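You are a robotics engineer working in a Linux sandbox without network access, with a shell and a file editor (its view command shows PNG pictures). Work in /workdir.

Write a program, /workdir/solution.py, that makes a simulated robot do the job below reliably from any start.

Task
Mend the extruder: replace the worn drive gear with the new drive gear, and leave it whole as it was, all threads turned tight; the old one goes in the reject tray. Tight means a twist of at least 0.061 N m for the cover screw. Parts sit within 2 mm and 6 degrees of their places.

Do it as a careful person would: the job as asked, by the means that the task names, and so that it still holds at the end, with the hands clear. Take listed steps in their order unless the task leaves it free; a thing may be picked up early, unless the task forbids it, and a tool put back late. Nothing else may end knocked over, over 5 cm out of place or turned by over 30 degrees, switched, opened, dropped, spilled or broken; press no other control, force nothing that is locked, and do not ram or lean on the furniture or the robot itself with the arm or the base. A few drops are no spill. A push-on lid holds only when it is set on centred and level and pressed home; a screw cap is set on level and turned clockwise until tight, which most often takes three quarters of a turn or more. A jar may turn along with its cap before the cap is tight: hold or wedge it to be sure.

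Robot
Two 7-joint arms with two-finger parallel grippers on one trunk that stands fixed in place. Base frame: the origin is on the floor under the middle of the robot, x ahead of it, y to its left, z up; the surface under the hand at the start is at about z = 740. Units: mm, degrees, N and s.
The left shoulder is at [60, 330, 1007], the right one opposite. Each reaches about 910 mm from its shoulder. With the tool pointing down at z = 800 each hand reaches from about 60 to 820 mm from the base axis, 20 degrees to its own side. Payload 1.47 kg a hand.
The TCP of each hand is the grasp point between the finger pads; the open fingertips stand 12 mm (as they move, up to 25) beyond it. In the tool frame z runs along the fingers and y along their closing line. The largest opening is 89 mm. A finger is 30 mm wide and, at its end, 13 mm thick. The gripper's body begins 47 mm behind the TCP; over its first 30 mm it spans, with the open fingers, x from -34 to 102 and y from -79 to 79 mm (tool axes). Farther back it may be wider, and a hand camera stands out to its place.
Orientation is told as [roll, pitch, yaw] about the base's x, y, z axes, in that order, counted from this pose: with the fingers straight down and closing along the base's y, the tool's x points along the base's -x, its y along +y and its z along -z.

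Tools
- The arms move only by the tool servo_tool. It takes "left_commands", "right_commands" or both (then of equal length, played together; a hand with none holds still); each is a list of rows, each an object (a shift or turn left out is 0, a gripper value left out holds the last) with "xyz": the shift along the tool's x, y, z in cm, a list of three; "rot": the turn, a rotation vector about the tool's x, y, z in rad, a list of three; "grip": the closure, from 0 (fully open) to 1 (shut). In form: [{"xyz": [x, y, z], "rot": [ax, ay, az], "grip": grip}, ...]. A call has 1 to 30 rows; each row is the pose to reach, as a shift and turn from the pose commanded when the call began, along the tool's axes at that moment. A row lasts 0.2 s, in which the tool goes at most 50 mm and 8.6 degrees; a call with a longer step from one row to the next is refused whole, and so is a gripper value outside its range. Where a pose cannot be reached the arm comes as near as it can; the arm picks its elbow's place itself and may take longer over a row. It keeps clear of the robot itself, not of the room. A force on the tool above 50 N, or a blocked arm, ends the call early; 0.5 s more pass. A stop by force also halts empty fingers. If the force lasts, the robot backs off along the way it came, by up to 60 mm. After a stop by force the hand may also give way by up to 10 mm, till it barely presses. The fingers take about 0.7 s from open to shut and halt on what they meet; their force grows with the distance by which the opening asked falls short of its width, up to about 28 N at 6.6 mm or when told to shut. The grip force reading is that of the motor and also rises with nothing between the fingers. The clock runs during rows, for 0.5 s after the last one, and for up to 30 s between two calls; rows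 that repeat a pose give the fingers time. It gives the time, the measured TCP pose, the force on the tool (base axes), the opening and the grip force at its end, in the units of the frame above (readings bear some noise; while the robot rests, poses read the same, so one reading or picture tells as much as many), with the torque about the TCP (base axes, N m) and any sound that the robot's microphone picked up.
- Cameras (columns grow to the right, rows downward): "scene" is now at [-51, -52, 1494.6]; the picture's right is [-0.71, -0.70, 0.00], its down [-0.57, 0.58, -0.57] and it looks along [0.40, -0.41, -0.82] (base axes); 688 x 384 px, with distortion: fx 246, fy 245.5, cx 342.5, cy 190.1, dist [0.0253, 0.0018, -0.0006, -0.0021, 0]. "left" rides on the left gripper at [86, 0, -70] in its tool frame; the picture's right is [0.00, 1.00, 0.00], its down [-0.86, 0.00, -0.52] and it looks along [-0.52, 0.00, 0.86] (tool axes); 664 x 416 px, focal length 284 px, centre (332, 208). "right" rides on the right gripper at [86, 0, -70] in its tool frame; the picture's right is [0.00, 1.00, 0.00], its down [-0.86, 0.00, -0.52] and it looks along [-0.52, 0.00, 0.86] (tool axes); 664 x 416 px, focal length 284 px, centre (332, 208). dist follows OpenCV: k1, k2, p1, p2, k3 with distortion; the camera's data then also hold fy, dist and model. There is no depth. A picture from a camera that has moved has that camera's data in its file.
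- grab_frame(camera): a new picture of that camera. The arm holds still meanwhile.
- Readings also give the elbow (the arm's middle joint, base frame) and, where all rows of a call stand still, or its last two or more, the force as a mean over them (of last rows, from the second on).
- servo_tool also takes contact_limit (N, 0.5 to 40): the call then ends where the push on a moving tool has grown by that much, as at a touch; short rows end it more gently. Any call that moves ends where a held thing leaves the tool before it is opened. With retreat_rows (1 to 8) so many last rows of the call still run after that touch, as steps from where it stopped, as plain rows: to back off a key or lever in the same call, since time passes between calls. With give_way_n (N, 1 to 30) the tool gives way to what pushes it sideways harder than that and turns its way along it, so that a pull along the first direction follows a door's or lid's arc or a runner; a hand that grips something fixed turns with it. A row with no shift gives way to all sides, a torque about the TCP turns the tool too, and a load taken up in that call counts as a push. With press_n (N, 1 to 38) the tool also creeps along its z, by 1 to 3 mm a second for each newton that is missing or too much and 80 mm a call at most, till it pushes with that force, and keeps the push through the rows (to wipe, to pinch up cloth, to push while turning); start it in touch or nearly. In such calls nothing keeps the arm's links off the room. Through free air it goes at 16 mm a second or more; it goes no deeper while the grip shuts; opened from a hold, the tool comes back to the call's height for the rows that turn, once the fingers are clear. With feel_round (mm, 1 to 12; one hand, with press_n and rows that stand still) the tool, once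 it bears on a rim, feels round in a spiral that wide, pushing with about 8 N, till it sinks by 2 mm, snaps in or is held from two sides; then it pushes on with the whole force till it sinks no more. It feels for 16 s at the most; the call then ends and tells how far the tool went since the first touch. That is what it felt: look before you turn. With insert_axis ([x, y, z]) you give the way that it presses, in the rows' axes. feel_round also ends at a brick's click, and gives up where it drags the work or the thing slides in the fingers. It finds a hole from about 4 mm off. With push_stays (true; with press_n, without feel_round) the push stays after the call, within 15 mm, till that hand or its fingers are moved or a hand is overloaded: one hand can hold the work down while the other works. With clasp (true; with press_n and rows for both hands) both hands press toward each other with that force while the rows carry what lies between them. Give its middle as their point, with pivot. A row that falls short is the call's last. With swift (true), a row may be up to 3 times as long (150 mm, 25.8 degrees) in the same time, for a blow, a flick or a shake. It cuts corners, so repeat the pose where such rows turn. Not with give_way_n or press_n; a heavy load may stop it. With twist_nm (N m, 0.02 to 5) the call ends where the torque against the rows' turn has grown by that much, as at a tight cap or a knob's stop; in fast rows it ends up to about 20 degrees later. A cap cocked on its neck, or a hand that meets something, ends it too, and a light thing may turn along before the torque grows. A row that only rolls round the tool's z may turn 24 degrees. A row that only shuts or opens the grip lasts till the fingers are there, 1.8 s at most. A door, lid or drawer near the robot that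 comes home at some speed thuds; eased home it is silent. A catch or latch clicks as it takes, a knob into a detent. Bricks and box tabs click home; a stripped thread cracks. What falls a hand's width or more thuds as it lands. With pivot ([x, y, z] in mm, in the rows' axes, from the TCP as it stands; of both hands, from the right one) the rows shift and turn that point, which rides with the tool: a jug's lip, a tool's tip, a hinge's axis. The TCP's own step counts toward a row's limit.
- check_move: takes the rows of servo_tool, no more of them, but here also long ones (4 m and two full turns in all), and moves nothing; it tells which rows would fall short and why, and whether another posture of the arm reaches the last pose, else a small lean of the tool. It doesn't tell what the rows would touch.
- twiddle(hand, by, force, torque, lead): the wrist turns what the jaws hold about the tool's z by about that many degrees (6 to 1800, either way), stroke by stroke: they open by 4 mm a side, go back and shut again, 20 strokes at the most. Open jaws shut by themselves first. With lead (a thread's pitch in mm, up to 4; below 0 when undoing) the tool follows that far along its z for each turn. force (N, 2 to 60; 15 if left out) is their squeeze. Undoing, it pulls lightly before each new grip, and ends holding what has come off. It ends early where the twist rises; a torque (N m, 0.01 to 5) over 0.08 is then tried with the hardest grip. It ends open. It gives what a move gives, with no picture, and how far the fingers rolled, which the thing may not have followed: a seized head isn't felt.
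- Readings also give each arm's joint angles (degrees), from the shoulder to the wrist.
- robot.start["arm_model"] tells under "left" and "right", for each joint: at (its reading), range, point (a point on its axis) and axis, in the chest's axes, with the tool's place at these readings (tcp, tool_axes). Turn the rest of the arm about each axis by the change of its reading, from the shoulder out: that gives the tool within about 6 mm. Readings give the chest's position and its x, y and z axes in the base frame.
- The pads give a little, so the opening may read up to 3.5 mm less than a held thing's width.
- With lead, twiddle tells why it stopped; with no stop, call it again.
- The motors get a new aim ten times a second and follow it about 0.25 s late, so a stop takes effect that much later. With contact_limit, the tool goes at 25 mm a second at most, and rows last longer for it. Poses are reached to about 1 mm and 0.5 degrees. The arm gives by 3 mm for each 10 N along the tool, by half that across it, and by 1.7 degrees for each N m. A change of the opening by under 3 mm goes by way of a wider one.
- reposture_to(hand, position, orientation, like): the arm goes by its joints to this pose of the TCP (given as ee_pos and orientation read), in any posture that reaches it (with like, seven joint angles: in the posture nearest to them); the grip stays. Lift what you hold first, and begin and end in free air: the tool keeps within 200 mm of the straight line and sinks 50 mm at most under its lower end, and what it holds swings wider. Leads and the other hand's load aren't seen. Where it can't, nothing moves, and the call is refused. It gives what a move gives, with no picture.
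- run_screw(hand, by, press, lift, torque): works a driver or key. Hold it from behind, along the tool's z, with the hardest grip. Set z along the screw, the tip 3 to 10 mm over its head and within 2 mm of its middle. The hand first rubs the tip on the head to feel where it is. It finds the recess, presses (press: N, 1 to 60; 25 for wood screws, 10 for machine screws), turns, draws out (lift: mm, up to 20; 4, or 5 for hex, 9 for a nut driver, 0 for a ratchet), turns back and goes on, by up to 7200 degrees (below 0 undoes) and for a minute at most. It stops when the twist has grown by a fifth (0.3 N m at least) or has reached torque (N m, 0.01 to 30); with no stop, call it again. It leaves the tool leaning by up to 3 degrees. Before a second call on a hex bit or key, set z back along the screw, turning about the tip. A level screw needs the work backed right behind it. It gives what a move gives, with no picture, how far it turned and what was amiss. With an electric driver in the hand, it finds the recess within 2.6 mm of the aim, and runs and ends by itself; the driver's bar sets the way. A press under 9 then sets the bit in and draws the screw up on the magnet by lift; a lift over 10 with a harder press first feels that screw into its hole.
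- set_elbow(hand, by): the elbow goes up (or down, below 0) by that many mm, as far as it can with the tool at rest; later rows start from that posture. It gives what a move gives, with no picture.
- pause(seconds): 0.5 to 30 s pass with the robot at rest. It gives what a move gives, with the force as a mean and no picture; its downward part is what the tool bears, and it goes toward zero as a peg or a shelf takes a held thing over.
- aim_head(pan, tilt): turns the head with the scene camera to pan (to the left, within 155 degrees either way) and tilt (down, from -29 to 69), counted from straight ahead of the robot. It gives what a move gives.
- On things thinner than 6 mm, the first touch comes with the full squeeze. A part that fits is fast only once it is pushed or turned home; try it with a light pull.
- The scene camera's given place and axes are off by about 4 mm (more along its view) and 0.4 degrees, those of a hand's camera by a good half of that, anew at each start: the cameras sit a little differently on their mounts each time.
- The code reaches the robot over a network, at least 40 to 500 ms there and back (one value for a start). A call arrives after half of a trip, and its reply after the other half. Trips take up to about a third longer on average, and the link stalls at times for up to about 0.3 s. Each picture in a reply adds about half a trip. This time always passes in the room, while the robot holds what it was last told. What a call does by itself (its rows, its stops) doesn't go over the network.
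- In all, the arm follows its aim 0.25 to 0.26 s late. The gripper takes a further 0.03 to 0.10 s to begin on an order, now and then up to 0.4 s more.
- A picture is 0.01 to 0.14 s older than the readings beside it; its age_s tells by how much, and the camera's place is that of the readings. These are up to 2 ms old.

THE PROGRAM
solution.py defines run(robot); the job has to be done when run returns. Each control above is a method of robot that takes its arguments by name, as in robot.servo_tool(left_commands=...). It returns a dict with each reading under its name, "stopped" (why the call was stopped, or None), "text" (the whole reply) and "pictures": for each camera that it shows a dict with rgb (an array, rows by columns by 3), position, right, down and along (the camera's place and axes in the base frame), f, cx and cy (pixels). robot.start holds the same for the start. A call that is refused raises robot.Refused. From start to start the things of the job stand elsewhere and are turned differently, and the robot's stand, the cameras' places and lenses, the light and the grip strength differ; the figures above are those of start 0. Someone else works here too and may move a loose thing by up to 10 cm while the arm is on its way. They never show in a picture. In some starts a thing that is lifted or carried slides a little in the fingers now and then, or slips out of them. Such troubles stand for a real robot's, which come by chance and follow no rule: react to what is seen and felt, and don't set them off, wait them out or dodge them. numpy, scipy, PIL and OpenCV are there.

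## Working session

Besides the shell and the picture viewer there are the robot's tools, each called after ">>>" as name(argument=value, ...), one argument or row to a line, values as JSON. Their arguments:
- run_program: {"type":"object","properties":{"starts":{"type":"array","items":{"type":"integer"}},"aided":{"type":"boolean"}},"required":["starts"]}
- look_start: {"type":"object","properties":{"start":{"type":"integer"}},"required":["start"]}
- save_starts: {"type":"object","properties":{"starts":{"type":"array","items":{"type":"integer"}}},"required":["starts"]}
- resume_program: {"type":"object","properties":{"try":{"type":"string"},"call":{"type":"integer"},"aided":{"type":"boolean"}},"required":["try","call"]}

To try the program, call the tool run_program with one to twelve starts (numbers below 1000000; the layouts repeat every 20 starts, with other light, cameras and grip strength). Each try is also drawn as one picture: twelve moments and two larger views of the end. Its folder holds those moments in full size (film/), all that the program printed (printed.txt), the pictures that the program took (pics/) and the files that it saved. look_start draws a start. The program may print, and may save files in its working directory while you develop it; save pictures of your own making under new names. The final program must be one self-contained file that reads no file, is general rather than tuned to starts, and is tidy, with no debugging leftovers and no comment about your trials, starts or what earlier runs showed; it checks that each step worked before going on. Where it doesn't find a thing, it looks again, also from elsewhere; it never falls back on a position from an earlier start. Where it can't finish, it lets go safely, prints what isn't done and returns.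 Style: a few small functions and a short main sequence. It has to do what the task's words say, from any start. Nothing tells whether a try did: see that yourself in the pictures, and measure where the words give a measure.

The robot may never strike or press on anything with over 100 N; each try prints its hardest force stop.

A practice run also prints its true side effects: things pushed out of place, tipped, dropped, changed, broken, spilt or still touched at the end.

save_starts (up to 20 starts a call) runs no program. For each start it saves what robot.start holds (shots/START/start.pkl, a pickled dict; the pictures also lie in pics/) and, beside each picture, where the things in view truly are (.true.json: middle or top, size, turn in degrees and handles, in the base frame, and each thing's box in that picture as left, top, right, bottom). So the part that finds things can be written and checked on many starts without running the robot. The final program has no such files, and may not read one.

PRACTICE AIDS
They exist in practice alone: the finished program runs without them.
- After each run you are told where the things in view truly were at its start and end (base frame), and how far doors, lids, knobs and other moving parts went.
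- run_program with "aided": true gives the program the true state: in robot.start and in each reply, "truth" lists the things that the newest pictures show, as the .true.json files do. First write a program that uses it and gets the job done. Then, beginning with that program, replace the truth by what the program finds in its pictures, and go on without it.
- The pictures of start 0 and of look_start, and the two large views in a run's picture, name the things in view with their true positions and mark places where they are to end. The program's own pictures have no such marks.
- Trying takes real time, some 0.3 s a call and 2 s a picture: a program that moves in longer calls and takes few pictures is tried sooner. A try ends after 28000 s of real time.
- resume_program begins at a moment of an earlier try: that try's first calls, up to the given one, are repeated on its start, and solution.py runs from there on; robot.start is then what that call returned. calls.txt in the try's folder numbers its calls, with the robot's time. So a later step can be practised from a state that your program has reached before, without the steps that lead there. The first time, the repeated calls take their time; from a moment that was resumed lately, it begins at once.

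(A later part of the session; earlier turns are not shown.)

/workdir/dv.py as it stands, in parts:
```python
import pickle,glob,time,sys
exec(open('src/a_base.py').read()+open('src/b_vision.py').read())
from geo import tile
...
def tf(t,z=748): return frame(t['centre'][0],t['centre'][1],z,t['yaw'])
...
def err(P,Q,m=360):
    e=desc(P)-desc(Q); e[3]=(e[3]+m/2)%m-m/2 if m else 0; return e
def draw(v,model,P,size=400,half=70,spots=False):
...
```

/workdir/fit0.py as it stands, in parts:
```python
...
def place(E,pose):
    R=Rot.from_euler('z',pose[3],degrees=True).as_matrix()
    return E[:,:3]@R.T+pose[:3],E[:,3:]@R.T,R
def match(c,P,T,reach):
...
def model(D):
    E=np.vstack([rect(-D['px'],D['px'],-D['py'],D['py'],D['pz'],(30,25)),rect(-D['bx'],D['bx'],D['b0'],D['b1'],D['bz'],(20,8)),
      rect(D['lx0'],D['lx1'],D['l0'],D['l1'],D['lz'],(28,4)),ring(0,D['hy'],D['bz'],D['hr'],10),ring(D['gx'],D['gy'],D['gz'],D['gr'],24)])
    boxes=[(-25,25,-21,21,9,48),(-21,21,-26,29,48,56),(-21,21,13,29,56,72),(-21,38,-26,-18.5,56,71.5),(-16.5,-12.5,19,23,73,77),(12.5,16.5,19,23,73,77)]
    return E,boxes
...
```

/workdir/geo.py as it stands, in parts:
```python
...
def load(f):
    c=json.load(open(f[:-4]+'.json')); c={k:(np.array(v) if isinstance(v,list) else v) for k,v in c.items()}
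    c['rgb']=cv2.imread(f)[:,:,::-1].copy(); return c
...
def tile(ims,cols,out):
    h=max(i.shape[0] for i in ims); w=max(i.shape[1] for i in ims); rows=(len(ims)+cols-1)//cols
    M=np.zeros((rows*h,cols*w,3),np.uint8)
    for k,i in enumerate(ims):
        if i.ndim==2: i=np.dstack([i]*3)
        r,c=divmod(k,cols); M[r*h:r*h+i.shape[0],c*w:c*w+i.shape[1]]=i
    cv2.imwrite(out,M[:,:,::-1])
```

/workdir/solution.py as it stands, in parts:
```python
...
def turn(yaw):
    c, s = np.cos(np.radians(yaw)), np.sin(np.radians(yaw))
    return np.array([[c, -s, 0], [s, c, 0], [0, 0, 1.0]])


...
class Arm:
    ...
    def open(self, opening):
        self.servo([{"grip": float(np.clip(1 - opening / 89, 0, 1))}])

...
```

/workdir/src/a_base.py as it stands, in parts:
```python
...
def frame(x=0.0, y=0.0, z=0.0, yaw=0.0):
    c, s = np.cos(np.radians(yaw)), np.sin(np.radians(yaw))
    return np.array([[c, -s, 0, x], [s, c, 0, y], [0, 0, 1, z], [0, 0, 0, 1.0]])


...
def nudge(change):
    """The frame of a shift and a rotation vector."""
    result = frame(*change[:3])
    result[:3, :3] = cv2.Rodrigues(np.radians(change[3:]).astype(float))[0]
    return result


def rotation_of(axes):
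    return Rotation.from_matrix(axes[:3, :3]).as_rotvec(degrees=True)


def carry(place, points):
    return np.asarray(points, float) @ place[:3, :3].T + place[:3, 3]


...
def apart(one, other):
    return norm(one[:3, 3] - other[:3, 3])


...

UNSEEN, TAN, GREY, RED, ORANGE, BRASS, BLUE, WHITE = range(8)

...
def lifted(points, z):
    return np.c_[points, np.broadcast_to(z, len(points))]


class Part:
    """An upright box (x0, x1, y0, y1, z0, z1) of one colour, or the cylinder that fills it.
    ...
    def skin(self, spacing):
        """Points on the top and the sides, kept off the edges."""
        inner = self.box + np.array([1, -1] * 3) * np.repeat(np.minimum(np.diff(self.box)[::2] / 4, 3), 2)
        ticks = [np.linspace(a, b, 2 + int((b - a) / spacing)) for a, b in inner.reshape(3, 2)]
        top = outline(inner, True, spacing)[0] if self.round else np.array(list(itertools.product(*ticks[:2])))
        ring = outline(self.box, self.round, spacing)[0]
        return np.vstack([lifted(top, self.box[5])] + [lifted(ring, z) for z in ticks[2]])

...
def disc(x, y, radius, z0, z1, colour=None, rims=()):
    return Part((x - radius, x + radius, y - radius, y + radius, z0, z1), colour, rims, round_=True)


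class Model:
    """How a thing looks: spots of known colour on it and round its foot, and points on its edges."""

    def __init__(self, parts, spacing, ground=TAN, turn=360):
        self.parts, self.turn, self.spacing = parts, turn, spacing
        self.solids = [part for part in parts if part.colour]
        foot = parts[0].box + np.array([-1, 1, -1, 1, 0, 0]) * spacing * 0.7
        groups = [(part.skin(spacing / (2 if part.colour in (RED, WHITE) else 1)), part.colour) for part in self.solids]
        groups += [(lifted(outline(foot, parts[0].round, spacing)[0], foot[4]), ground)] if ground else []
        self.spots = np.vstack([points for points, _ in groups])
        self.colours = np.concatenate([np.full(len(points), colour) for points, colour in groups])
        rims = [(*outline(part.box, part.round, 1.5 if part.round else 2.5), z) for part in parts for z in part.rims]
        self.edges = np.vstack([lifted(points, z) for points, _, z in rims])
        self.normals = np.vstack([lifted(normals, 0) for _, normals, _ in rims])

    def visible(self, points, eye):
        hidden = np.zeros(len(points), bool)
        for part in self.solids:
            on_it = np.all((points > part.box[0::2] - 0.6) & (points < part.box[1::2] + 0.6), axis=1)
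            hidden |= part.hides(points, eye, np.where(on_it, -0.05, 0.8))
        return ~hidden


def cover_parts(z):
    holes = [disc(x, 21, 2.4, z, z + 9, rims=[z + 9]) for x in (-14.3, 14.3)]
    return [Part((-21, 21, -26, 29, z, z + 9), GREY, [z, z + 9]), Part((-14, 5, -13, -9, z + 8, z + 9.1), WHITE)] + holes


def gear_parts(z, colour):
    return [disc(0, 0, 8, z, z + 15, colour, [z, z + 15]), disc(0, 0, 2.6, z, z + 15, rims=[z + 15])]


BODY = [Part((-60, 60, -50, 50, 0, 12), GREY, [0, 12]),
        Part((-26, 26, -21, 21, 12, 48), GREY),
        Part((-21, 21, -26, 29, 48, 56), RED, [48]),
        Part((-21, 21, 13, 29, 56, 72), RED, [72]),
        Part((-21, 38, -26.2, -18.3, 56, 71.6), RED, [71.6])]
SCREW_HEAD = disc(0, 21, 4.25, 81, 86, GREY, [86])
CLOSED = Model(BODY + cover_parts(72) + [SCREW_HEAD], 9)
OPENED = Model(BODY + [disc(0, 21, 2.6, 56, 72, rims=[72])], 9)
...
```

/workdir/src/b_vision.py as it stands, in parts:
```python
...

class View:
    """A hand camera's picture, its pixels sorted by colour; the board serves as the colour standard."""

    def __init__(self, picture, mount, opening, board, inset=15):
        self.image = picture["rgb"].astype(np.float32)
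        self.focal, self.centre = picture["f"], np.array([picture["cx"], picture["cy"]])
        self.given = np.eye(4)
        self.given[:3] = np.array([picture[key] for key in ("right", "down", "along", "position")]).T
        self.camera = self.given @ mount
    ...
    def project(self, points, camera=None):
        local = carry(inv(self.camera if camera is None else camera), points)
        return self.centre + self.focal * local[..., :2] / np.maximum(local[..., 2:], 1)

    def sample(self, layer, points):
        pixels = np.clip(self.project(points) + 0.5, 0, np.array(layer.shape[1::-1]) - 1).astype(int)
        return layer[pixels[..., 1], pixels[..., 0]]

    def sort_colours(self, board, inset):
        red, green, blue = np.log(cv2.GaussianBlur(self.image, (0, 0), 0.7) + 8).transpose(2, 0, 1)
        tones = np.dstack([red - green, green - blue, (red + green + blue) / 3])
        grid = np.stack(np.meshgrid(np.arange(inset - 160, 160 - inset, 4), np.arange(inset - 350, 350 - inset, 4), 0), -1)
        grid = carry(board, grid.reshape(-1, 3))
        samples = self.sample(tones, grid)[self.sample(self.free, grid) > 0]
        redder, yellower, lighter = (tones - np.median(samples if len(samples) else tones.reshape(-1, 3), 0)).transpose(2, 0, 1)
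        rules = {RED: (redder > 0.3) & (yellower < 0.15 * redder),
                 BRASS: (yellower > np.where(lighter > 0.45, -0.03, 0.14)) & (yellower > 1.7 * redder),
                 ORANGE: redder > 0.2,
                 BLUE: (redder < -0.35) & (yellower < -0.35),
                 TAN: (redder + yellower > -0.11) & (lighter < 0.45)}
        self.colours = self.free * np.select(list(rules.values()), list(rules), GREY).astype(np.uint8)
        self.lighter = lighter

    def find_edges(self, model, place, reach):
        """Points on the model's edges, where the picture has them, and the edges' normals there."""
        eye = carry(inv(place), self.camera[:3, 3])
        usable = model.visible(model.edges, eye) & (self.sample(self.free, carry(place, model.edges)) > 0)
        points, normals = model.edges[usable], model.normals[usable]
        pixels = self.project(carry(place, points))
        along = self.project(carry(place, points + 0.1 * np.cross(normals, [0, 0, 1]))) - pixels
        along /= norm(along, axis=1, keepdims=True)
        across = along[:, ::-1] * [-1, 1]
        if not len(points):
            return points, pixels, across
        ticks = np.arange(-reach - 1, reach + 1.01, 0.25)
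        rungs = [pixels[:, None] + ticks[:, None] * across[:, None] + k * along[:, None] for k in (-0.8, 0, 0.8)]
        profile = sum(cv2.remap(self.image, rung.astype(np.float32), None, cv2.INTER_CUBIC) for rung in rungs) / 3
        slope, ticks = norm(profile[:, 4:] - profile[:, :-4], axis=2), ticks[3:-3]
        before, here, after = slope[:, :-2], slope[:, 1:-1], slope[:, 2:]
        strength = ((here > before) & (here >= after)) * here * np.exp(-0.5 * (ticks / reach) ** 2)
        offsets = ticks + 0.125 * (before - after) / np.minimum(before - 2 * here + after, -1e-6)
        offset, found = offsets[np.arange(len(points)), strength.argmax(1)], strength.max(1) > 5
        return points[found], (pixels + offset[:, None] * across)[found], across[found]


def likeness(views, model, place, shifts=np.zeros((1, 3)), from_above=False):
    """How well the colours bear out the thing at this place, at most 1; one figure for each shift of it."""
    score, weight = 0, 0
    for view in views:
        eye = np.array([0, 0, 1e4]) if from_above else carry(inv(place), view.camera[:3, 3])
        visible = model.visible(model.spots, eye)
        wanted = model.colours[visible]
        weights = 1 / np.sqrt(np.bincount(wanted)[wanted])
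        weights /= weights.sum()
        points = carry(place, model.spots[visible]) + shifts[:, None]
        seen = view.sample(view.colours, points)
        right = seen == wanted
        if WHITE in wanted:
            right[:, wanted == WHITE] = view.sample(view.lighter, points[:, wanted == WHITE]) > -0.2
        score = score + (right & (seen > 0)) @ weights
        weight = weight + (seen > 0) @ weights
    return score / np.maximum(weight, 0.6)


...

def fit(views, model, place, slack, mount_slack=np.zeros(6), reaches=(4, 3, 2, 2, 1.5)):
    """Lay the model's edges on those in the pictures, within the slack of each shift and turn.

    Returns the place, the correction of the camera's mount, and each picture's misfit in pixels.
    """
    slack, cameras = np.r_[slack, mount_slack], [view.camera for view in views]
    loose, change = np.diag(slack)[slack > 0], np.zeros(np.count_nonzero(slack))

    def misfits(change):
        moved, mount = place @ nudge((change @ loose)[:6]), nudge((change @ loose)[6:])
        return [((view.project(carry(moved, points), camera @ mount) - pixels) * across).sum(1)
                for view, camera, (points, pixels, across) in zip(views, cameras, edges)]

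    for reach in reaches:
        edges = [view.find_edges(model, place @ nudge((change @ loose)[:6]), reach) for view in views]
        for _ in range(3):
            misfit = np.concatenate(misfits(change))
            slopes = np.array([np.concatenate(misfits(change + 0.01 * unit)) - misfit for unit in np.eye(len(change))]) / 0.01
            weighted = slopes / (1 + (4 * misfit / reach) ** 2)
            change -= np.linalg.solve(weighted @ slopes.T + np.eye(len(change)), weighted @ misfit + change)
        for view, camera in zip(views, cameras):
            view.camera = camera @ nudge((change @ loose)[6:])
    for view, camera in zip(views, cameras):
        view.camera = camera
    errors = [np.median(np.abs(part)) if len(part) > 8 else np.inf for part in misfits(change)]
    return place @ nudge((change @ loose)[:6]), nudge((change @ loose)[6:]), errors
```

```bash
cd /workdir && python - <<'E'
s=open('src/b_vision.py').read()
a=s.index("def likeness("); b=s.index("def fit(")
s=s[:a]+'''def likeness(views, model, place, shifts=np.zeros((1, 3))):
    """How well the colours bear out the thing at this place, at most 1; one figure for each shift of it."""
    right, seen, expected = 0, 0, 0
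    for view in views:
        visible = model.visible(model.spots, carry(inv(place), view.camera[:3, 3]))
        wanted = model.colours[visible]
        groups = (wanted[:, None] == np.unique(model.colours)).astype(np.float32)
        found = view.sample(view.colours, carry(place, model.spots[visible]) + shifts[:, None])
        right, seen = right + (found == wanted) @ groups, seen + (found != UNSEEN) @ groups
        expected = expected + groups.sum(0) / len(views)
    return np.prod((right + 0.1) / np.maximum(seen + 0.1, 0.35 * expected), axis=1) ** (1 / len(expected))


def search(views, model, around, reach, step, turn):
    """The best match on a level grid of places round a given one, and its likeness."""
    ticks = np.arange(-(reach // step), reach // step + 1) * step
    shifts = np.stack(np.meshgrid(ticks, ticks, 0), -1).reshape(-1, 3)
    turn_step = np.degrees(step / model.parts[0].box[1:4:2].max()) * 1.3
    count = int(min(turn, model.turn / 2) / turn_step + 0.5)
    places = [around @ frame(yaw=k * turn_step) for k in range(-count, count + 1)]
    scores = np.array([likeness(views, model, place, shifts) for place in places])
    turns, moves = np.nonzero(scores >= scores.max() - 1e-6)
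    return frame(*shifts[moves].mean(0)) @ places[turns[len(turns) // 2]], scores.max()


def hunt(views, model, board, margin=15):
    """The best match of the thing anywhere on the board, and its likeness."""
    colour, height, least, most = model.mark
    seeds = [place for view in views for place, area in view.patches(colour, board[2, 3], height)
             if least < area < most and np.all(np.abs(carry(inv(board), place[:3, 3])[:2]) < BOARD_HALF + margin)]
    seeds = [seed for k, seed in enumerate(seeds) if all(apart(seed, other) > model.spacing for other in seeds[:k])]
    matches = [search(views, model, seed, 4 * model.spacing, model.spacing, 180) for seed in seeds]
    matches = [search(views, model, place, model.spacing, model.spacing / 4, 12) for place, _ in matches]
    return max(matches, key=lambda match: match[1], default=(None, 0.0))


'''+s[b:]
s=s.replace('''    def find_edges(self''','''    def patches(self, colour, level, height):
        """Each patch of a colour as the place of a thing that shows it at that height, and its area."""
        _, _, stats, middles = cv2.connectedComponentsWithStats((self.colours == colour).astype(np.uint8))
        for pixels, middle in zip(stats[1:, cv2.CC_STAT_AREA], middles[1:]):
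            ray = self.camera[:3, :3] @ np.r_[(middle - self.centre) / self.focal, 1]
            depth = (level + height - self.camera[2, 3]) / ray[2]
            if depth > 0:
                yield frame(*(self.camera[:3, 3] + depth * ray)[:2], level), pixels * (depth / self.focal) ** 2

    def find_edges(self''')
s=s.replace('''        grid = np.stack(np.meshgrid(np.arange(inset - 160, 160 - inset, 4), np.arange(inset - 350, 350 - inset, 4), 0), -1)
        grid = carry(board, grid.reshape(-1, 3))
''','''        grid = carry(board, board_grid(4, inset))
''')
s=s.replace('''class View:''','''def board_grid(spacing, inset):
    ticks = [np.arange(inset - half, half - inset, spacing) for half in BOARD_HALF]
    return np.stack(np.meshgrid(*ticks, 0), -1).reshape(-1, 3)


class View:''')
open('src/b_vision.py','w').write(s)
s=open('src/a_base.py').read()
s=s.replace("BLUE, WHITE = range(8)","BLUE = range(7)")
s=s.replace('''    """How a thing looks: spots of known colour on it and round its foot, and points on its edges."""

    def __init__(self, parts, spacing, ground=TAN, turn=360):
        self.parts, self.turn, self.spacing = parts, turn, spacing''','''    """How a thing looks: spots of known colour on it and round its foot, and points on its edges.

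    `mark` tells the patch that gives it away: its colour, its height, its least and greatest area.
    `turn` is the angle after which it looks the same again.
    """

    def __init__(self, parts, spacing, mark=None, ground=TAN, turn=360):
        self.parts, self.spacing, self.mark, self.turn = parts, spacing, mark, turn''')
s=s.replace("[(part.skin(spacing / (2 if part.colour in (RED, WHITE) else 1)), part.colour)","[(part.skin(spacing * (0.7 if part.colour == RED else 1)), part.colour)")
s=s.replace(", Part((-14, 5, -13, -9, z + 8, z + 9.1), WHITE)]","]")
a=s.index("CLOSED = Model")
s=s[:a]+'''CLOSED = Model(BODY + cover_parts(72) + [SCREW_HEAD], 11, (RED, 62, 60, 4000))
OPENED = Model(BODY + [disc(0, 21, 2.6, 56, 72, rims=[72])], 11, (RED, 62, 60, 5000))
COVER = Model(cover_parts(0), 6, (GREY, 9, 1000, 4000), turn=180)
GEAR = Model(gear_parts(0, BRASS), 3.5, (BRASS, 12, 30, 700), turn=0)
TRAY = Model([Part((-45, 45, -35, 35, 0, 22), ORANGE, [22])], 9, (ORANGE, 15, 1200, 12000), turn=180)
DRIVER = Model([disc(0, 0, 11, 65, 118, BLUE)], 8, (BLUE, 100, 100, 3000), ground=None, turn=0)
BOARD_HALF = np.array([160, 350])
BOARD = Model([Part((-160, 160, -350, 350, -8, 0), TAN, [0])], 30, ground=GREY, turn=180)
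'''
s=s.replace('''        self.edges = np.vstack([lifted(points, z) for points, _, z in rims])
        self.normals = np.vstack([lifted(normals, 0) for _, normals, _ in rims])''','''        self.edges = np.vstack([np.empty((0, 3))] + [lifted(points, z) for points, _, z in rims])
        self.normals = np.vstack([np.empty((0, 3))] + [lifted(normals, 0) for _, normals, _ in rims])''')
open('src/a_base.py','w').write(s)
E
cat > t1.py <<'E'
exec(open('/workdir/dv.py').read())
for s in (0,1,3,6,7,8,9,12,13,14,16,19):
    D=[pickle.load(open(f,'rb')) for f in sorted(glob.glob(f'runs/021_start{s}/*survey.pkl'))]; T=D[-1]['all']
    t=time.time()
    B=frame(470,0,748); V=[View(d['pic'],np.eye(4),d['opening'],B,70) for d in D]
    B,sb=search(V,BOARD,B,270,30,12); B,sb=search(V,BOARD,B,30,7,4)
    V=[View(d['pic'],np.eye(4),d['opening'],B) for d in D]
    o=[f'{s} B',err(B,tf(T['extruder kit board'])@frame(yaw=90))[[0,1,3]].round(),round(sb,2)]
    for n,m in(('extruder',CLOSED),('new drive gear',GEAR),('reject tray',TRAY),('hex screwdriver',DRIVER)):
        P,sc=hunt(V,m,B); o+=[n[0],err(P,tf(T[n]),m.turn)[[0,1,3]].round(),round(sc,2)]
        if n=='extruder': o+=[likeness(V,OPENED,P)]
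    print(*o,round(time.time()-t,1))
print([len(m.spots) for m in(CLOSED,OPENED,COVER,GEAR,TRAY,DRIVER,BOARD)],[len(m.edges) for m in(CLOSED,OPENED,COVER,GEAR,TRAY,DRIVER,BOARD)])
E
python t1.py
```

```text
0 B [-1. -3. -0.] 0.94 e [-3. -1. -1.] 0.91 [0.69] n [ 1. -1.  0.] 0.84 r [-1. -5. -3.] 0.92 h [-2. -6.  0.] 0.94 4.4
1 B [1. 5. 0.] 0.91 e [-4.  5.  2.] 0.74 [0.52] n [ 0. -2.  0.] 0.85 r [-2.  2.  1.] 0.93 h [-2.  0.  0.] 0.7 2.9
3 B [13. -2.  0.] 0.88 e [ 1. -2. -3.] 0.83 [0.59] n [-2.  3.  0.] 0.83 r [ 1.  1. -1.] 0.96 h [-1.  0.  0.] 0.92 3.8
6 B [2. 2. 1.] 0.93 e [ 2.  2. -2.] 0.79 [0.58] n [0. 3. 0.] 0.9 r [ 1.  2. -1.] 0.97 h [ 1. -0.  0.] 0.88 3.0
7 B [ 4. 12. -0.] 0.93 e [ 3. -2.  2.] 0.83 [0.62] n [ 4. -0.  0.] 0.99 r [1. 2. 0.] 0.96 h [-1.  1.  0.] 0.84 3.7
8 B [3. 3. 0.] 0.91 e [ 5.  3. -2.] 0.9 [0.64] n [4. 1. 0.] 0.79 r [-1.  3. -1.] 0.93 h [2. 3. 0.] 0.78 2.9
9 B [ 0. -1.  0.] 0.94 e [0. 2. 0.] 0.81 [0.61] n [1. 1. 0.] 0.97 r [ 1.  0. -1.] 0.97 h [-1.  1.  0.] 0.86 3.8
12 B [ 4.  4. -0.] 0.93 e [2. 3. 1.] 0.8 [0.6] n [0. 3. 0.] 0.9 r [5. 2. 0.] 0.98 h [3. 1. 0.] 0.79 3.1
13 B [6. 2. 1.] 0.92 e [2. 2. 2.] 0.88 [0.64] n [2. 1. 0.] 0.91 r [ 2.  1. -1.] 0.91 h [-0.  1.  0.] 0.74 3.1
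14 B [ 2. -3.  0.] 0.92 e [-2. -4. -4.] 0.67 [0.51] n [ 0. -2.  0.] 0.82 r [-2.  4. -2.] 0.95 h [-2.  0.  0.] 0.9 3.8
16 B [-4. -1.  1.] 0.92 e [ 3. -0. -1.] 0.82 [0.6] n [-2. -1.  0.] 0.82 r [-2.  2.  1.] 0.96 h [-0. -6.  0.] 0.83 3.0
19 B [1. 3. 1.] 0.92 e [ 1.  3. -1.] 0.93 [0.67] n [0. 4. 0.] 0.9 r [-0.  4. -2.] 0.95 h [2. 2. 0.] 0.75 4.6
[700, 606, 192, 82, 257, 64, 516] [741, 554, 180, 76, 132, 0, 820]
```

```bash
cd /workdir && python - <<'E'
s=open('src/b_vision.py').read()
a=s.index("def fit(")
s=s[:a]+'''def fit(views, model, guesses, slack, mount_slack=np.zeros(6)):
    """Lay the model's edges on those in the pictures, within the slack of each shift and turn.

    Takes a guess of the place for each picture. Returns the place, the correction of the camera's
    mount, and the worst picture's misfit in pixels.
    """
    slack, cameras = np.r_[slack, mount_slack], [view.camera for view in views]
    loose, change, first = np.diag(slack)[slack > 0], np.zeros(np.count_nonzero(slack)), guesses[0]

    def solution(change):
        return first @ nudge((change @ loose)[:6]), nudge((change @ loose)[6:])

    def misfits(change):
        place, mount = solution(change)
        return [((view.project(carry(place, points), camera @ mount) - pixels) * across).sum(1)
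                for view, camera, (points, pixels, across) in zip(views, cameras, edges)]

    for reach in (3, 3, 2, 2, 1.5):
        edges = [view.find_edges(model, guess, reach) for view, guess in zip(views, guesses)]
        for tolerance in (4 * reach, reach, reach / 4, reach / 4):
            misfit = np.concatenate(misfits(change))
            slopes = np.array([np.concatenate(misfits(change + 0.01 * unit)) - misfit for unit in np.eye(len(change))]) / 0.01
            weighted = slopes / (1 + (misfit / tolerance) ** 2)
            change -= np.linalg.solve(weighted @ slopes.T + np.eye(len(change)), weighted @ misfit + change)
        place, mount = solution(change)
        guesses = [camera @ inv(camera @ mount) @ place for camera in cameras]
    return place, mount, max(np.median(np.abs(part)) if len(part) > 8 else np.inf for part in misfits(change))


LEVEL_SLACK = (3, 3, 0, 0, 0, 3)


def pinpoint(view, model, around, reach=12, slack=LEVEL_SLACK):
    """The exact place of a thing that is about at a given one, and its likeness."""
    place, _ = search([view], model, around, reach, min(3, model.spacing / 3), 6)
    place, _, _ = fit([view], model, [place], slack)
    return place, likeness([view], model, place)[0]
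'''
open('src/b_vision.py','w').write(s)
E
cat > t2.py <<'E'
exec(open('/workdir/dv.py').read())
ims=[]
for s in (0,1,3,6,7,8,9,12,13,14,16,19):
    D=[pickle.load(open(f,'rb')) for f in sorted(glob.glob(f'runs/021_start{s}/0[5-8]*.pkl'))]; T=D[-1]['all']
    t=time.time(); B=tf(T['extruder kit board'])@frame(yaw=90); E=tf(T['extruder'])
    V=[View(d['pic'],np.eye(4),d['opening'],B) for d in D]
    G=[pinpoint(v,CLOSED,E@frame(3,-3,0,2),slack=(3,3,3,0,0,3)) for v in V]
    P,M,e=fit(V,CLOSED,[g[0] for g in G],(3,3,3,1,1,3),(3,3,3,.3,.3,.3))
    print(s,np.array([g[1] for g in G]),err(P,E),'tilt',rotation_of(inv(E)@P)[:2],'M',M[:3,3],rotation_of(M),round(e,2),round(time.time()-t,1))
    V=[View(d['pic'],M,d['opening'],B) for d in D]
    print('     ',*[np.r_[err(q:=fit([v],CLOSED,[P],LEVEL_SLACK)[0],P)[[0,1,3]],likeness([v],CLOSED,q)] for v in V])
    if s in(6,13): ims+=[draw(v,CLOSED,P) for v in V]
    if s==13: ims+=[draw(v,CLOSED,P,spots=True) for v in V]
tile(ims,4,'v/a.png')
E
python t2.py
```

```text
0 [0.93 0.91 0.9  0.93] [-0.52  0.04  0.21  0.17] tilt [-0.12  0.08] M [-0.11 -1.19  4.12] [-0.31 -0.22  0.2 ] 0.34 0.6
      [-0.03  0.05 -0.05  0.93] [ 0.24  0.15 -0.03  0.92] [-0.11 -0.1   0.01  0.92] [-0.01 -0.01  0.05  0.93]
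1 [1.   0.97 0.97 1.  ] [-0.75 -1.6  -0.78 -0.46] tilt [-0.27  0.01] M [ 1.07 -0.08  0.69] [-0.23 -0.25  0.44] 0.3 0.6
      [-0.03 -0.16 -0.09  1.  ] [ 0.06  0.2  -0.01  0.97] [-0.01 -0.09  0.15  0.97] [-0.   -0.03 -0.1   1.  ]
3 [1.   0.97 0.98 1.  ] [ 0.08 -0.51 -1.33 -0.72] tilt [ 0.   -0.22] M [ 2.51 -0.47 -4.32] [-0.11  0.2   0.58] 0.28 0.6
      [ 0.    0.01 -0.07  1.  ] [0.02 0.07 0.03 0.97] [-0.   -0.02  0.04  0.98] [ 0.04 -0.08 -0.08  1.  ]
6 [0.97 0.92 0.88 0.93] [-0.35  1.28 -0.8  -0.2 ] tilt [-0.23  1.09] M [ 1.41 -2.53  1.94] [-0.09  0.24  0.07] 0.4 0.6
      [-0.01 -0.07 -0.1   0.93] [0.1  0.22 0.02 0.93] [-0.09 -0.18  0.14  0.89] [-0.01 -0.09 -0.07  0.93]
7 [0.97 0.93 0.88 0.93] [-0.09 -1.5  -0.58  0.49] tilt [0.2  0.07] M [ 0.78  2.05 -1.08] [-0.06  0.31  0.06] 0.34 0.6
      [0.02 0.05 0.21 0.93] [ 0.08  0.04 -0.08  0.94] [-0.05 -0.01 -0.1   0.88] [-0.01 -0.12  0.01  0.89]
8 [0.97 0.95 0.92 1.  ] [ 0.51 -1.71 -1.23 -0.04] tilt [-0.34  0.21] M [ 1.91 -2.4  -3.98] [-0.55  0.31  0.06] 0.47 0.6
      [ 0.48 -0.26  0.14  0.97] [ 0.14  0.09 -0.02  0.94] [-0.35 -0.    0.1   0.93] [-0.19  0.04 -0.07  1.  ]
9 [0.97 0.97 0.96 0.93] [-0.68  0.99 -1.38  0.3 ] tilt [-0.04  0.59] M [-0.47  0.93  1.32] [ 0.02 -0.22 -0.14] 0.45 0.6
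      [-0.01  0.02  0.02  1.  ] [ 0.09  0.23 -0.04  0.97] [-0.12 -0.2   0.11  0.95] [-0.02 -0.06 -0.04  0.93]
12 [0.89 0.97 0.99 1.  ] [ 0.71 -1.97 -2.15  0.57] tilt [-0.44  0.55] M [ 3.87 -2.29 -0.75] [-0.15 -0.16 -0.26] 0.35 0.6
      [ 0.02 -0.18 -0.14  0.97] [ 0.09  0.15 -0.02  0.97] [-0.07 -0.08  0.1   0.98] [-0.02 -0.04 -0.14  1.  ]
13 [0.97 0.93 1.   0.93] [-2.69 -1.58 -0.01 -0.17] tilt [-0.28  0.03] M [3.68 1.15 1.75] [-0.62  0.1   0.44] 0.34 0.6
      [ 0.2   0.12 -0.09  1.  ] [ 0.15  0.01 -0.14  0.93] [-0.17 -0.11  0.28  0.99] [-0.14 -0.11 -0.21  0.93]
14 [0.97 0.99 0.92 0.93] [ 0.16  0.9  -1.8   0.4 ] tilt [-0.64  0.33] M [ 2.49 -2.84  2.09] [-0.82 -0.26 -0.15] 0.31 0.6
      [-0.01  0.01  0.04  0.97] [ 0.21 -0.02 -0.16  0.98] [-0.16  0.1  -0.06  0.91] [ 0.12 -0.41 -0.07  1.  ]
16 [0.92 0.95 0.94 1.  ] [-0.28 -0.2  -0.6  -0.28] tilt [-0.29 -0.04] M [-0.03 -1.34  0.78] [0.07 0.02 0.39] 0.41 0.6
      [ 0.02  0.02 -0.15  0.93] [ 0.02 -0.14  0.09  0.95] [0.02 0.15 0.04 0.88] [-0.01 -0.04 -0.07  1.  ]
19 [1.   0.94 0.98 1.  ] [-0.66  1.81 -0.95  0.23] tilt [-0.75 -0.13] M [-1.26 -2.21 -2.67] [-0.48  0.48 -0.04] 0.41 0.6
      [0.01 0.   0.05 1.  ] [ 0.32 -0.14  0.07  0.94] [-0.25  0.1  -0.16  0.97] [-0.   -0.01 -0.05  0.93]
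```

View /workdir/v/a.png

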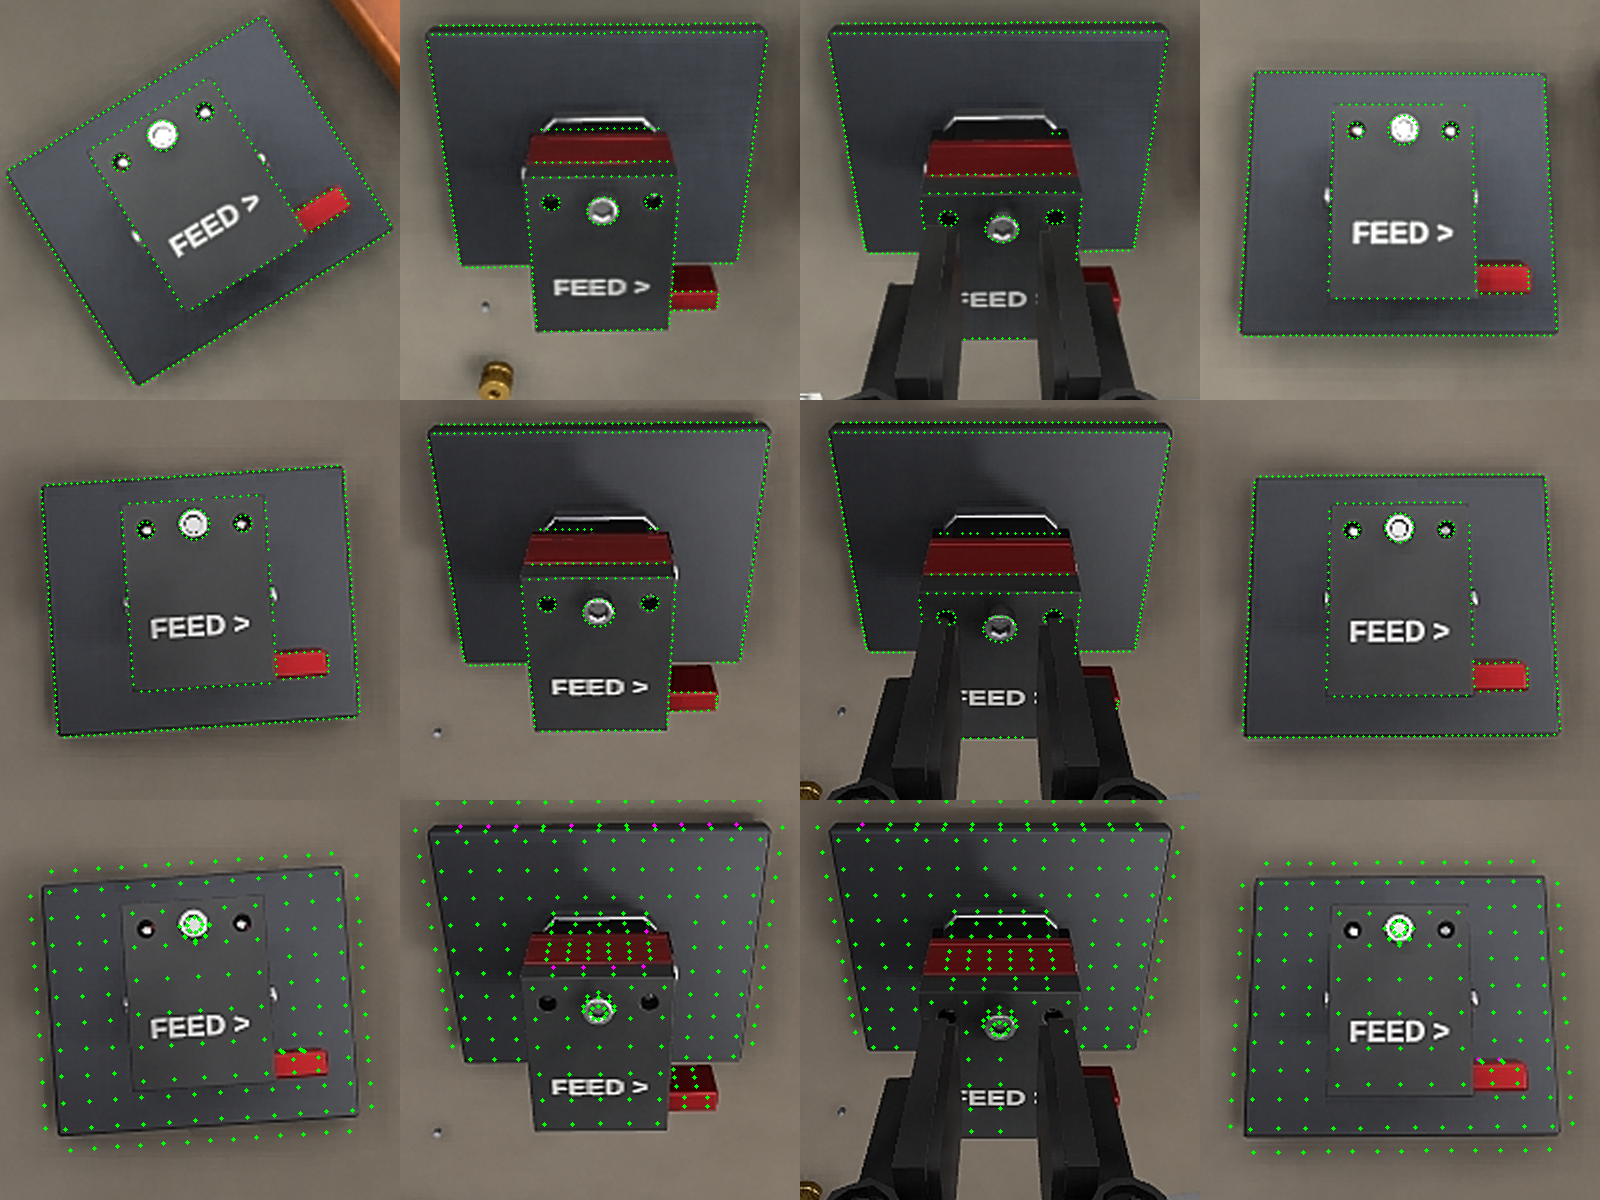

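```bash
cd /workdir && cat old/ex14.py old/ex15.py | cut -c1-220; cut -c1-330 runs/015_start2/printed.txt | head -24
```

```text
def run(robot):
    b=Bot(robot); h='right'
    b.note(robot.pause(seconds=0.5))
    p,R=b.pose(h)
    b.move(h,p+[0,0,90],R); 
    R=rot(-91)
    b.move(h,[325,-159,950],R,grip=0.3); b.snap(h,'drv'); b.move(h,[325,-159,880],R); b.snap(h,'drv'); settle(b,h,[325,-159.3,850],R)
    b.grip(h,1); b.show(h,'shut'); b.snap(h,'drv'); tr(b,'hex screwdriver')
    b.move(h,[325,-159.3,920],R,step=10); b.show(h,'up'); b.move(h,[325,-159.3,980],R); b.snap(h,'drv'); tr(b,'hex screwdriver')
    b.move(h,[461,33,980],R); b.move(h,[461,33,950],R); settle(b,h,[461,33,941],R); b.snap(h,'drv'); tr(b,'hex screwdriver','cover screw'); print(b.truth['hex screwdriver'])
    r=b.note(robot.run_screw(hand=h,by=30,press=10,lift=5,torque=0.04)); print(brief(r)); b.show(h); b.snap(h,'drv'); tr(b,'hex screwdriver','cover screw','extruder')
def run(robot):
    b=Bot(robot); h='right'
    b.note(robot.pause(seconds=0.5))
    def mz(n=8):
        m=[]
        for i in range(n): m.append(b.note(robot.pause(seconds=0.5))[h+'_moment'][2])
        return float(np.round(np.mean(m),3))
    def step(a):
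        b.note(robot.servo_tool(right_commands=[{'rot':[0,0,np.radians(a*k)]} for k in (.33,.66,1)])); m=mz(); b.snap(h)
        print(a,m,b.last[h+'_orientation'][2],b.last[h+'_contact_force'],'drv',b.truth['hex screwdriver']['yaw'],'screw',b.truth['cover screw']['yaw'],'ext',b.truth['extruder']['yaw'],b.truth['extruder cover']['yaw'])
        return m
    print(mz())
    for i in range(14):
        if step(2.5)>0.16: break
    for i in range(22): step(-3)
  settled 5 [0.3 0.1 0.1]
shut t 606.3 pos [460.8, 33.3, 859.8] ori [0.2, 0.1, 21.9] F [0.1, 2.6, 0.0] M [0.07, -0.02, -0.13] w 7.8 gf 25.8 J [-0.5, 28.8, 48.2, 108.0, -25.8, 54.8, -142.3] STOP None
    T cover screw [460.0, 33.0, 828.0] [8.0, 8.0, 21.0] 41.0 0 [818.0, 839.0]
t: 668.8 | fingers rolled: 1210.0 | strokes: 7
tw t 668.8 pos [460.8, 33.0, 857.4] ori [-0.1, 0.3, 71.5] F [-0.8, 0.4, -0.3] M [0.01, 0.01, 0.0] w 13.4 gf 0.1 J [45.9, 20.6, -4.0, 109.0, 1.5, 50.7, 149.6] STOP None
    T cover screw [461.0, 33.0, 826.0] [8.0, 8.0, 21.0] -78.0 0 [815.0, 836.0]
    T extruder [441.0, 25.0, 786.0] [120.0, 100.0, 77.0] -67.0 0 [748.0, 825.0]
t: 742.5 | fingers rolled: 965.0 | strokes: 8 | stopped: the twist at the wrist rose to the torque asked for
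tw t 742.5 pos [460.8, 33.4, 855.3] ori [0.8, -0.2, -140.5] F [-1.0, -0.2, 0.4] M [-0.01, -0.02, -0.02] w 13.4 gf 0.0 J [26.9, 21.7, 17.1, 108.8, -9.1, 50.9, 9.2] STOP the twist at the wrist rose to the torque asked for
    T cover screw [461.0, 33.0, 823.0] [8.0, 8.0, 21.0] 13.0 0 [813.0, 834.0]
    T extruder [442.0, 25.0, 786.0] [120.0, 100.0, 77.0] -67.0 0 [748.0, 825.0]
```

```bash
cd /workdir && grep -l "twiddle" old/ex*.py; cat old/ex13.py | cut -c1-240; grep -h -E "^(t:|tw|touch|down|rel)" runs/00[4-6]_start2/printed.txt | cut -c1-250 | head -24; cut -c1-260 runs/011_start2/printed.txt | tail -8
```

```text
old/ex12.py
old/ex16.py
old/ex3.py
old/ex4.py
def run(robot):
    b=Bot(robot); h='right'
    b.note(robot.pause(seconds=0.5))
    def mz(n=6):
        m=[]
        for i in range(n): m.append(b.note(robot.pause(seconds=0.5))[h+'_moment'][2])
        return np.round(np.mean(m),3),np.round(np.std(m),3)
    print('free',mz(10)); print(b.last['text'])
    b.grip(h,1); b.show(h,'shut'); print('shut',mz())
    for i in range(14):
        b.note(robot.servo_tool(right_commands=[{'rot':[0,0,np.radians(a)]} for a in (1.5,3,4.5)])); m=mz(); b.snap(h)
        print(i,m,b.last[h+'_orientation'],b.last[h+'_contact_force'],b.last[h+'_width'],b.last.get('heard'),b.truth['cover screw']['yaw'],b.truth['extruder']['yaw'],b.truth['extruder cover']['yaw'])
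    b.grip(h,0.8); print(mz())
touch t 12.5 pos [321.2, -41.5, 760.3] ori [0.0, 0.0, 0.0] F [0.4, 0.6, -0.6] M [-0.01, -0.01, -0.02] w 88.9 gf 0.2 J [88.1, 12.6, -37.8, 145.4, 18.0, 25.7, -145.3] STOP stopped in row 19 (right hand): the force on the tool changed by as much as was 
touch t 21.5 pos [319.5, -38.5, 766.5] ori [0.0, 0.0, 0.0] F [0.3, 0.4, -0.2] M [-0.01, 0.0, -0.01] w 70.8 gf 0.1 J [88.4, 11.3, -38.0, 145.3, 15.7, 26.6, -143.2] STOP stopped in row 16 (right hand): the force on the tool changed by as much as was as
touch t 29.2 pos [318.7, -38.4, 770.2] ori [0.0, 0.0, 0.0] F [-0.1, 0.6, -0.1] M [-0.01, 0.01, 0.0] w 52.8 gf 0.0 J [88.2, 10.3, -38.0, 145.5, 14.0, 27.1, -141.9] STOP stopped in row 10 (right hand): the force on the tool changed by as much as was as
touch t 36.4 pos [322.4, -39.5, 772.2] ori [0.0, 0.0, 0.0] F [0.0, -0.5, -0.4] M [-0.04, -0.04, 0.02] w 40.1 gf 0.0 J [87.3, 10.1, -37.7, 145.2, 13.5, 27.4, -142.0] STOP stopped in row 7 (right hand): the force on the tool changed by as much as was a
touch t 44.2 pos [319.8, -38.8, 773.1] ori [0.0, 0.0, 0.0] F [0.4, -0.1, 0.0] M [0.03, -0.03, 0.0] w 26.8 gf 0.0 J [87.1, 9.6, -37.3, 145.4, 12.8, 27.4, -141.2] STOP stopped in row 8 (right hand): the force on the tool changed by as much as was asked
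touch t 51.3 pos [319.6, -39.7, 773.3] ori [0.0, 0.0, 0.1] F [-0.3, 0.0, 0.1] M [0.0, 0.04, 0.0] w 18.0 gf 0.0 J [86.5, 9.4, -36.8, 145.6, 12.3, 27.4, -140.9] STOP stopped in row 7 (right hand): the force on the tool changed by as much as was asked; 
touch t 59.0 pos [319.3, -40.6, 772.9] ori [0.1, 0.0, 0.1] F [-0.1, 0.8, -0.1] M [0.02, 0.0, 0.02] w 8.2 gf 0.0 J [85.9, 9.2, -36.2, 145.8, 11.9, 27.2, -140.7] STOP stopped in row 7 (right hand): the force on the tool changed by as much as was asked;
touch t 66.1 pos [320.1, -39.4, 772.3] ori [0.1, 0.0, 0.1] F [0.6, 0.6, 0.6] M [-0.02, -0.01, -0.03] w 0.3 gf 21.4 J [85.2, 9.5, -35.4, 145.6, 12.1, 27.1, -140.8] STOP stopped in row 7 (right hand): the force on the tool changed by as much as was ask
t: 67.6
t: 74.6
touch t 30.1 pos [455.4, 36.5, 854.5] ori [0.2, 0.0, -63.8] F [-0.3, -0.9, -0.5] M [0.0, 0.03, 0.0] w 17.5 gf 0.2 J [81.9, 27.0, -43.6, 109.2, 23.2, 52.7, -89.2] STOP stopped in row 11 (right hand): the force on the tool changed by as much as was ask
t: 112.3
t: 178.6 | fingers rolled: -960.0 | strokes: 6
t: 221.0 | fingers rolled: -570.0 | strokes: 4 | stopped: it has come off its thread and is still held
  settled 4 [-0.29  0.11  0.  ]
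probe 0 0 at [ 4.800e-01 -3.200e-01 -8.473e+02] False [-1.0, 2.4, -0.6]
  settled 7 [ 0.5  -0.19 -0.2 ]
t: 512.1 | right joints allow a turn about the tool's z of: [350.0, -40.0] | the right tool went since the first touch: [-3.1, 0.6, -12.8] | heard: snap | stopped in row 5 (right hand): it sank and bears again, or is held from two sides; the commanded pose is 
felt t 512.1 pos [439.9, 27.4, 840.1] ori [-0.3, 29.4, 25.4] F [1.7, 0.6, 0.5] M [0.03, 0.0, 0.0] w 16.2 gf 26.0 J [11.0, 50.7, 44.4, 76.6, -20.6, 92.2, -149.5] STOP stopped in row 5 (right hand): it sank and bears again, or is held from two sides; the command
dict_keys(['stopped', 'text', 't', 'left_ee_pos', 'left_orientation', 'left_contact_force', 'left_mean force', 'left_moment', 'left_width', 'left_finger_force', 'left_joint angles', 'left_elbow', 'right_ee_pos', 'right_orientation', 'right_contact_force', 'rig
    T new drive gear [437.0, 26.0, 812.0] [16.0, 16.0, 15.0] -101.0 0 [804.0, 819.0]
    T extruder [437.0, 26.0, 786.0] [120.0, 100.0, 77.0] -64.0 0 [748.0, 825.0]
```

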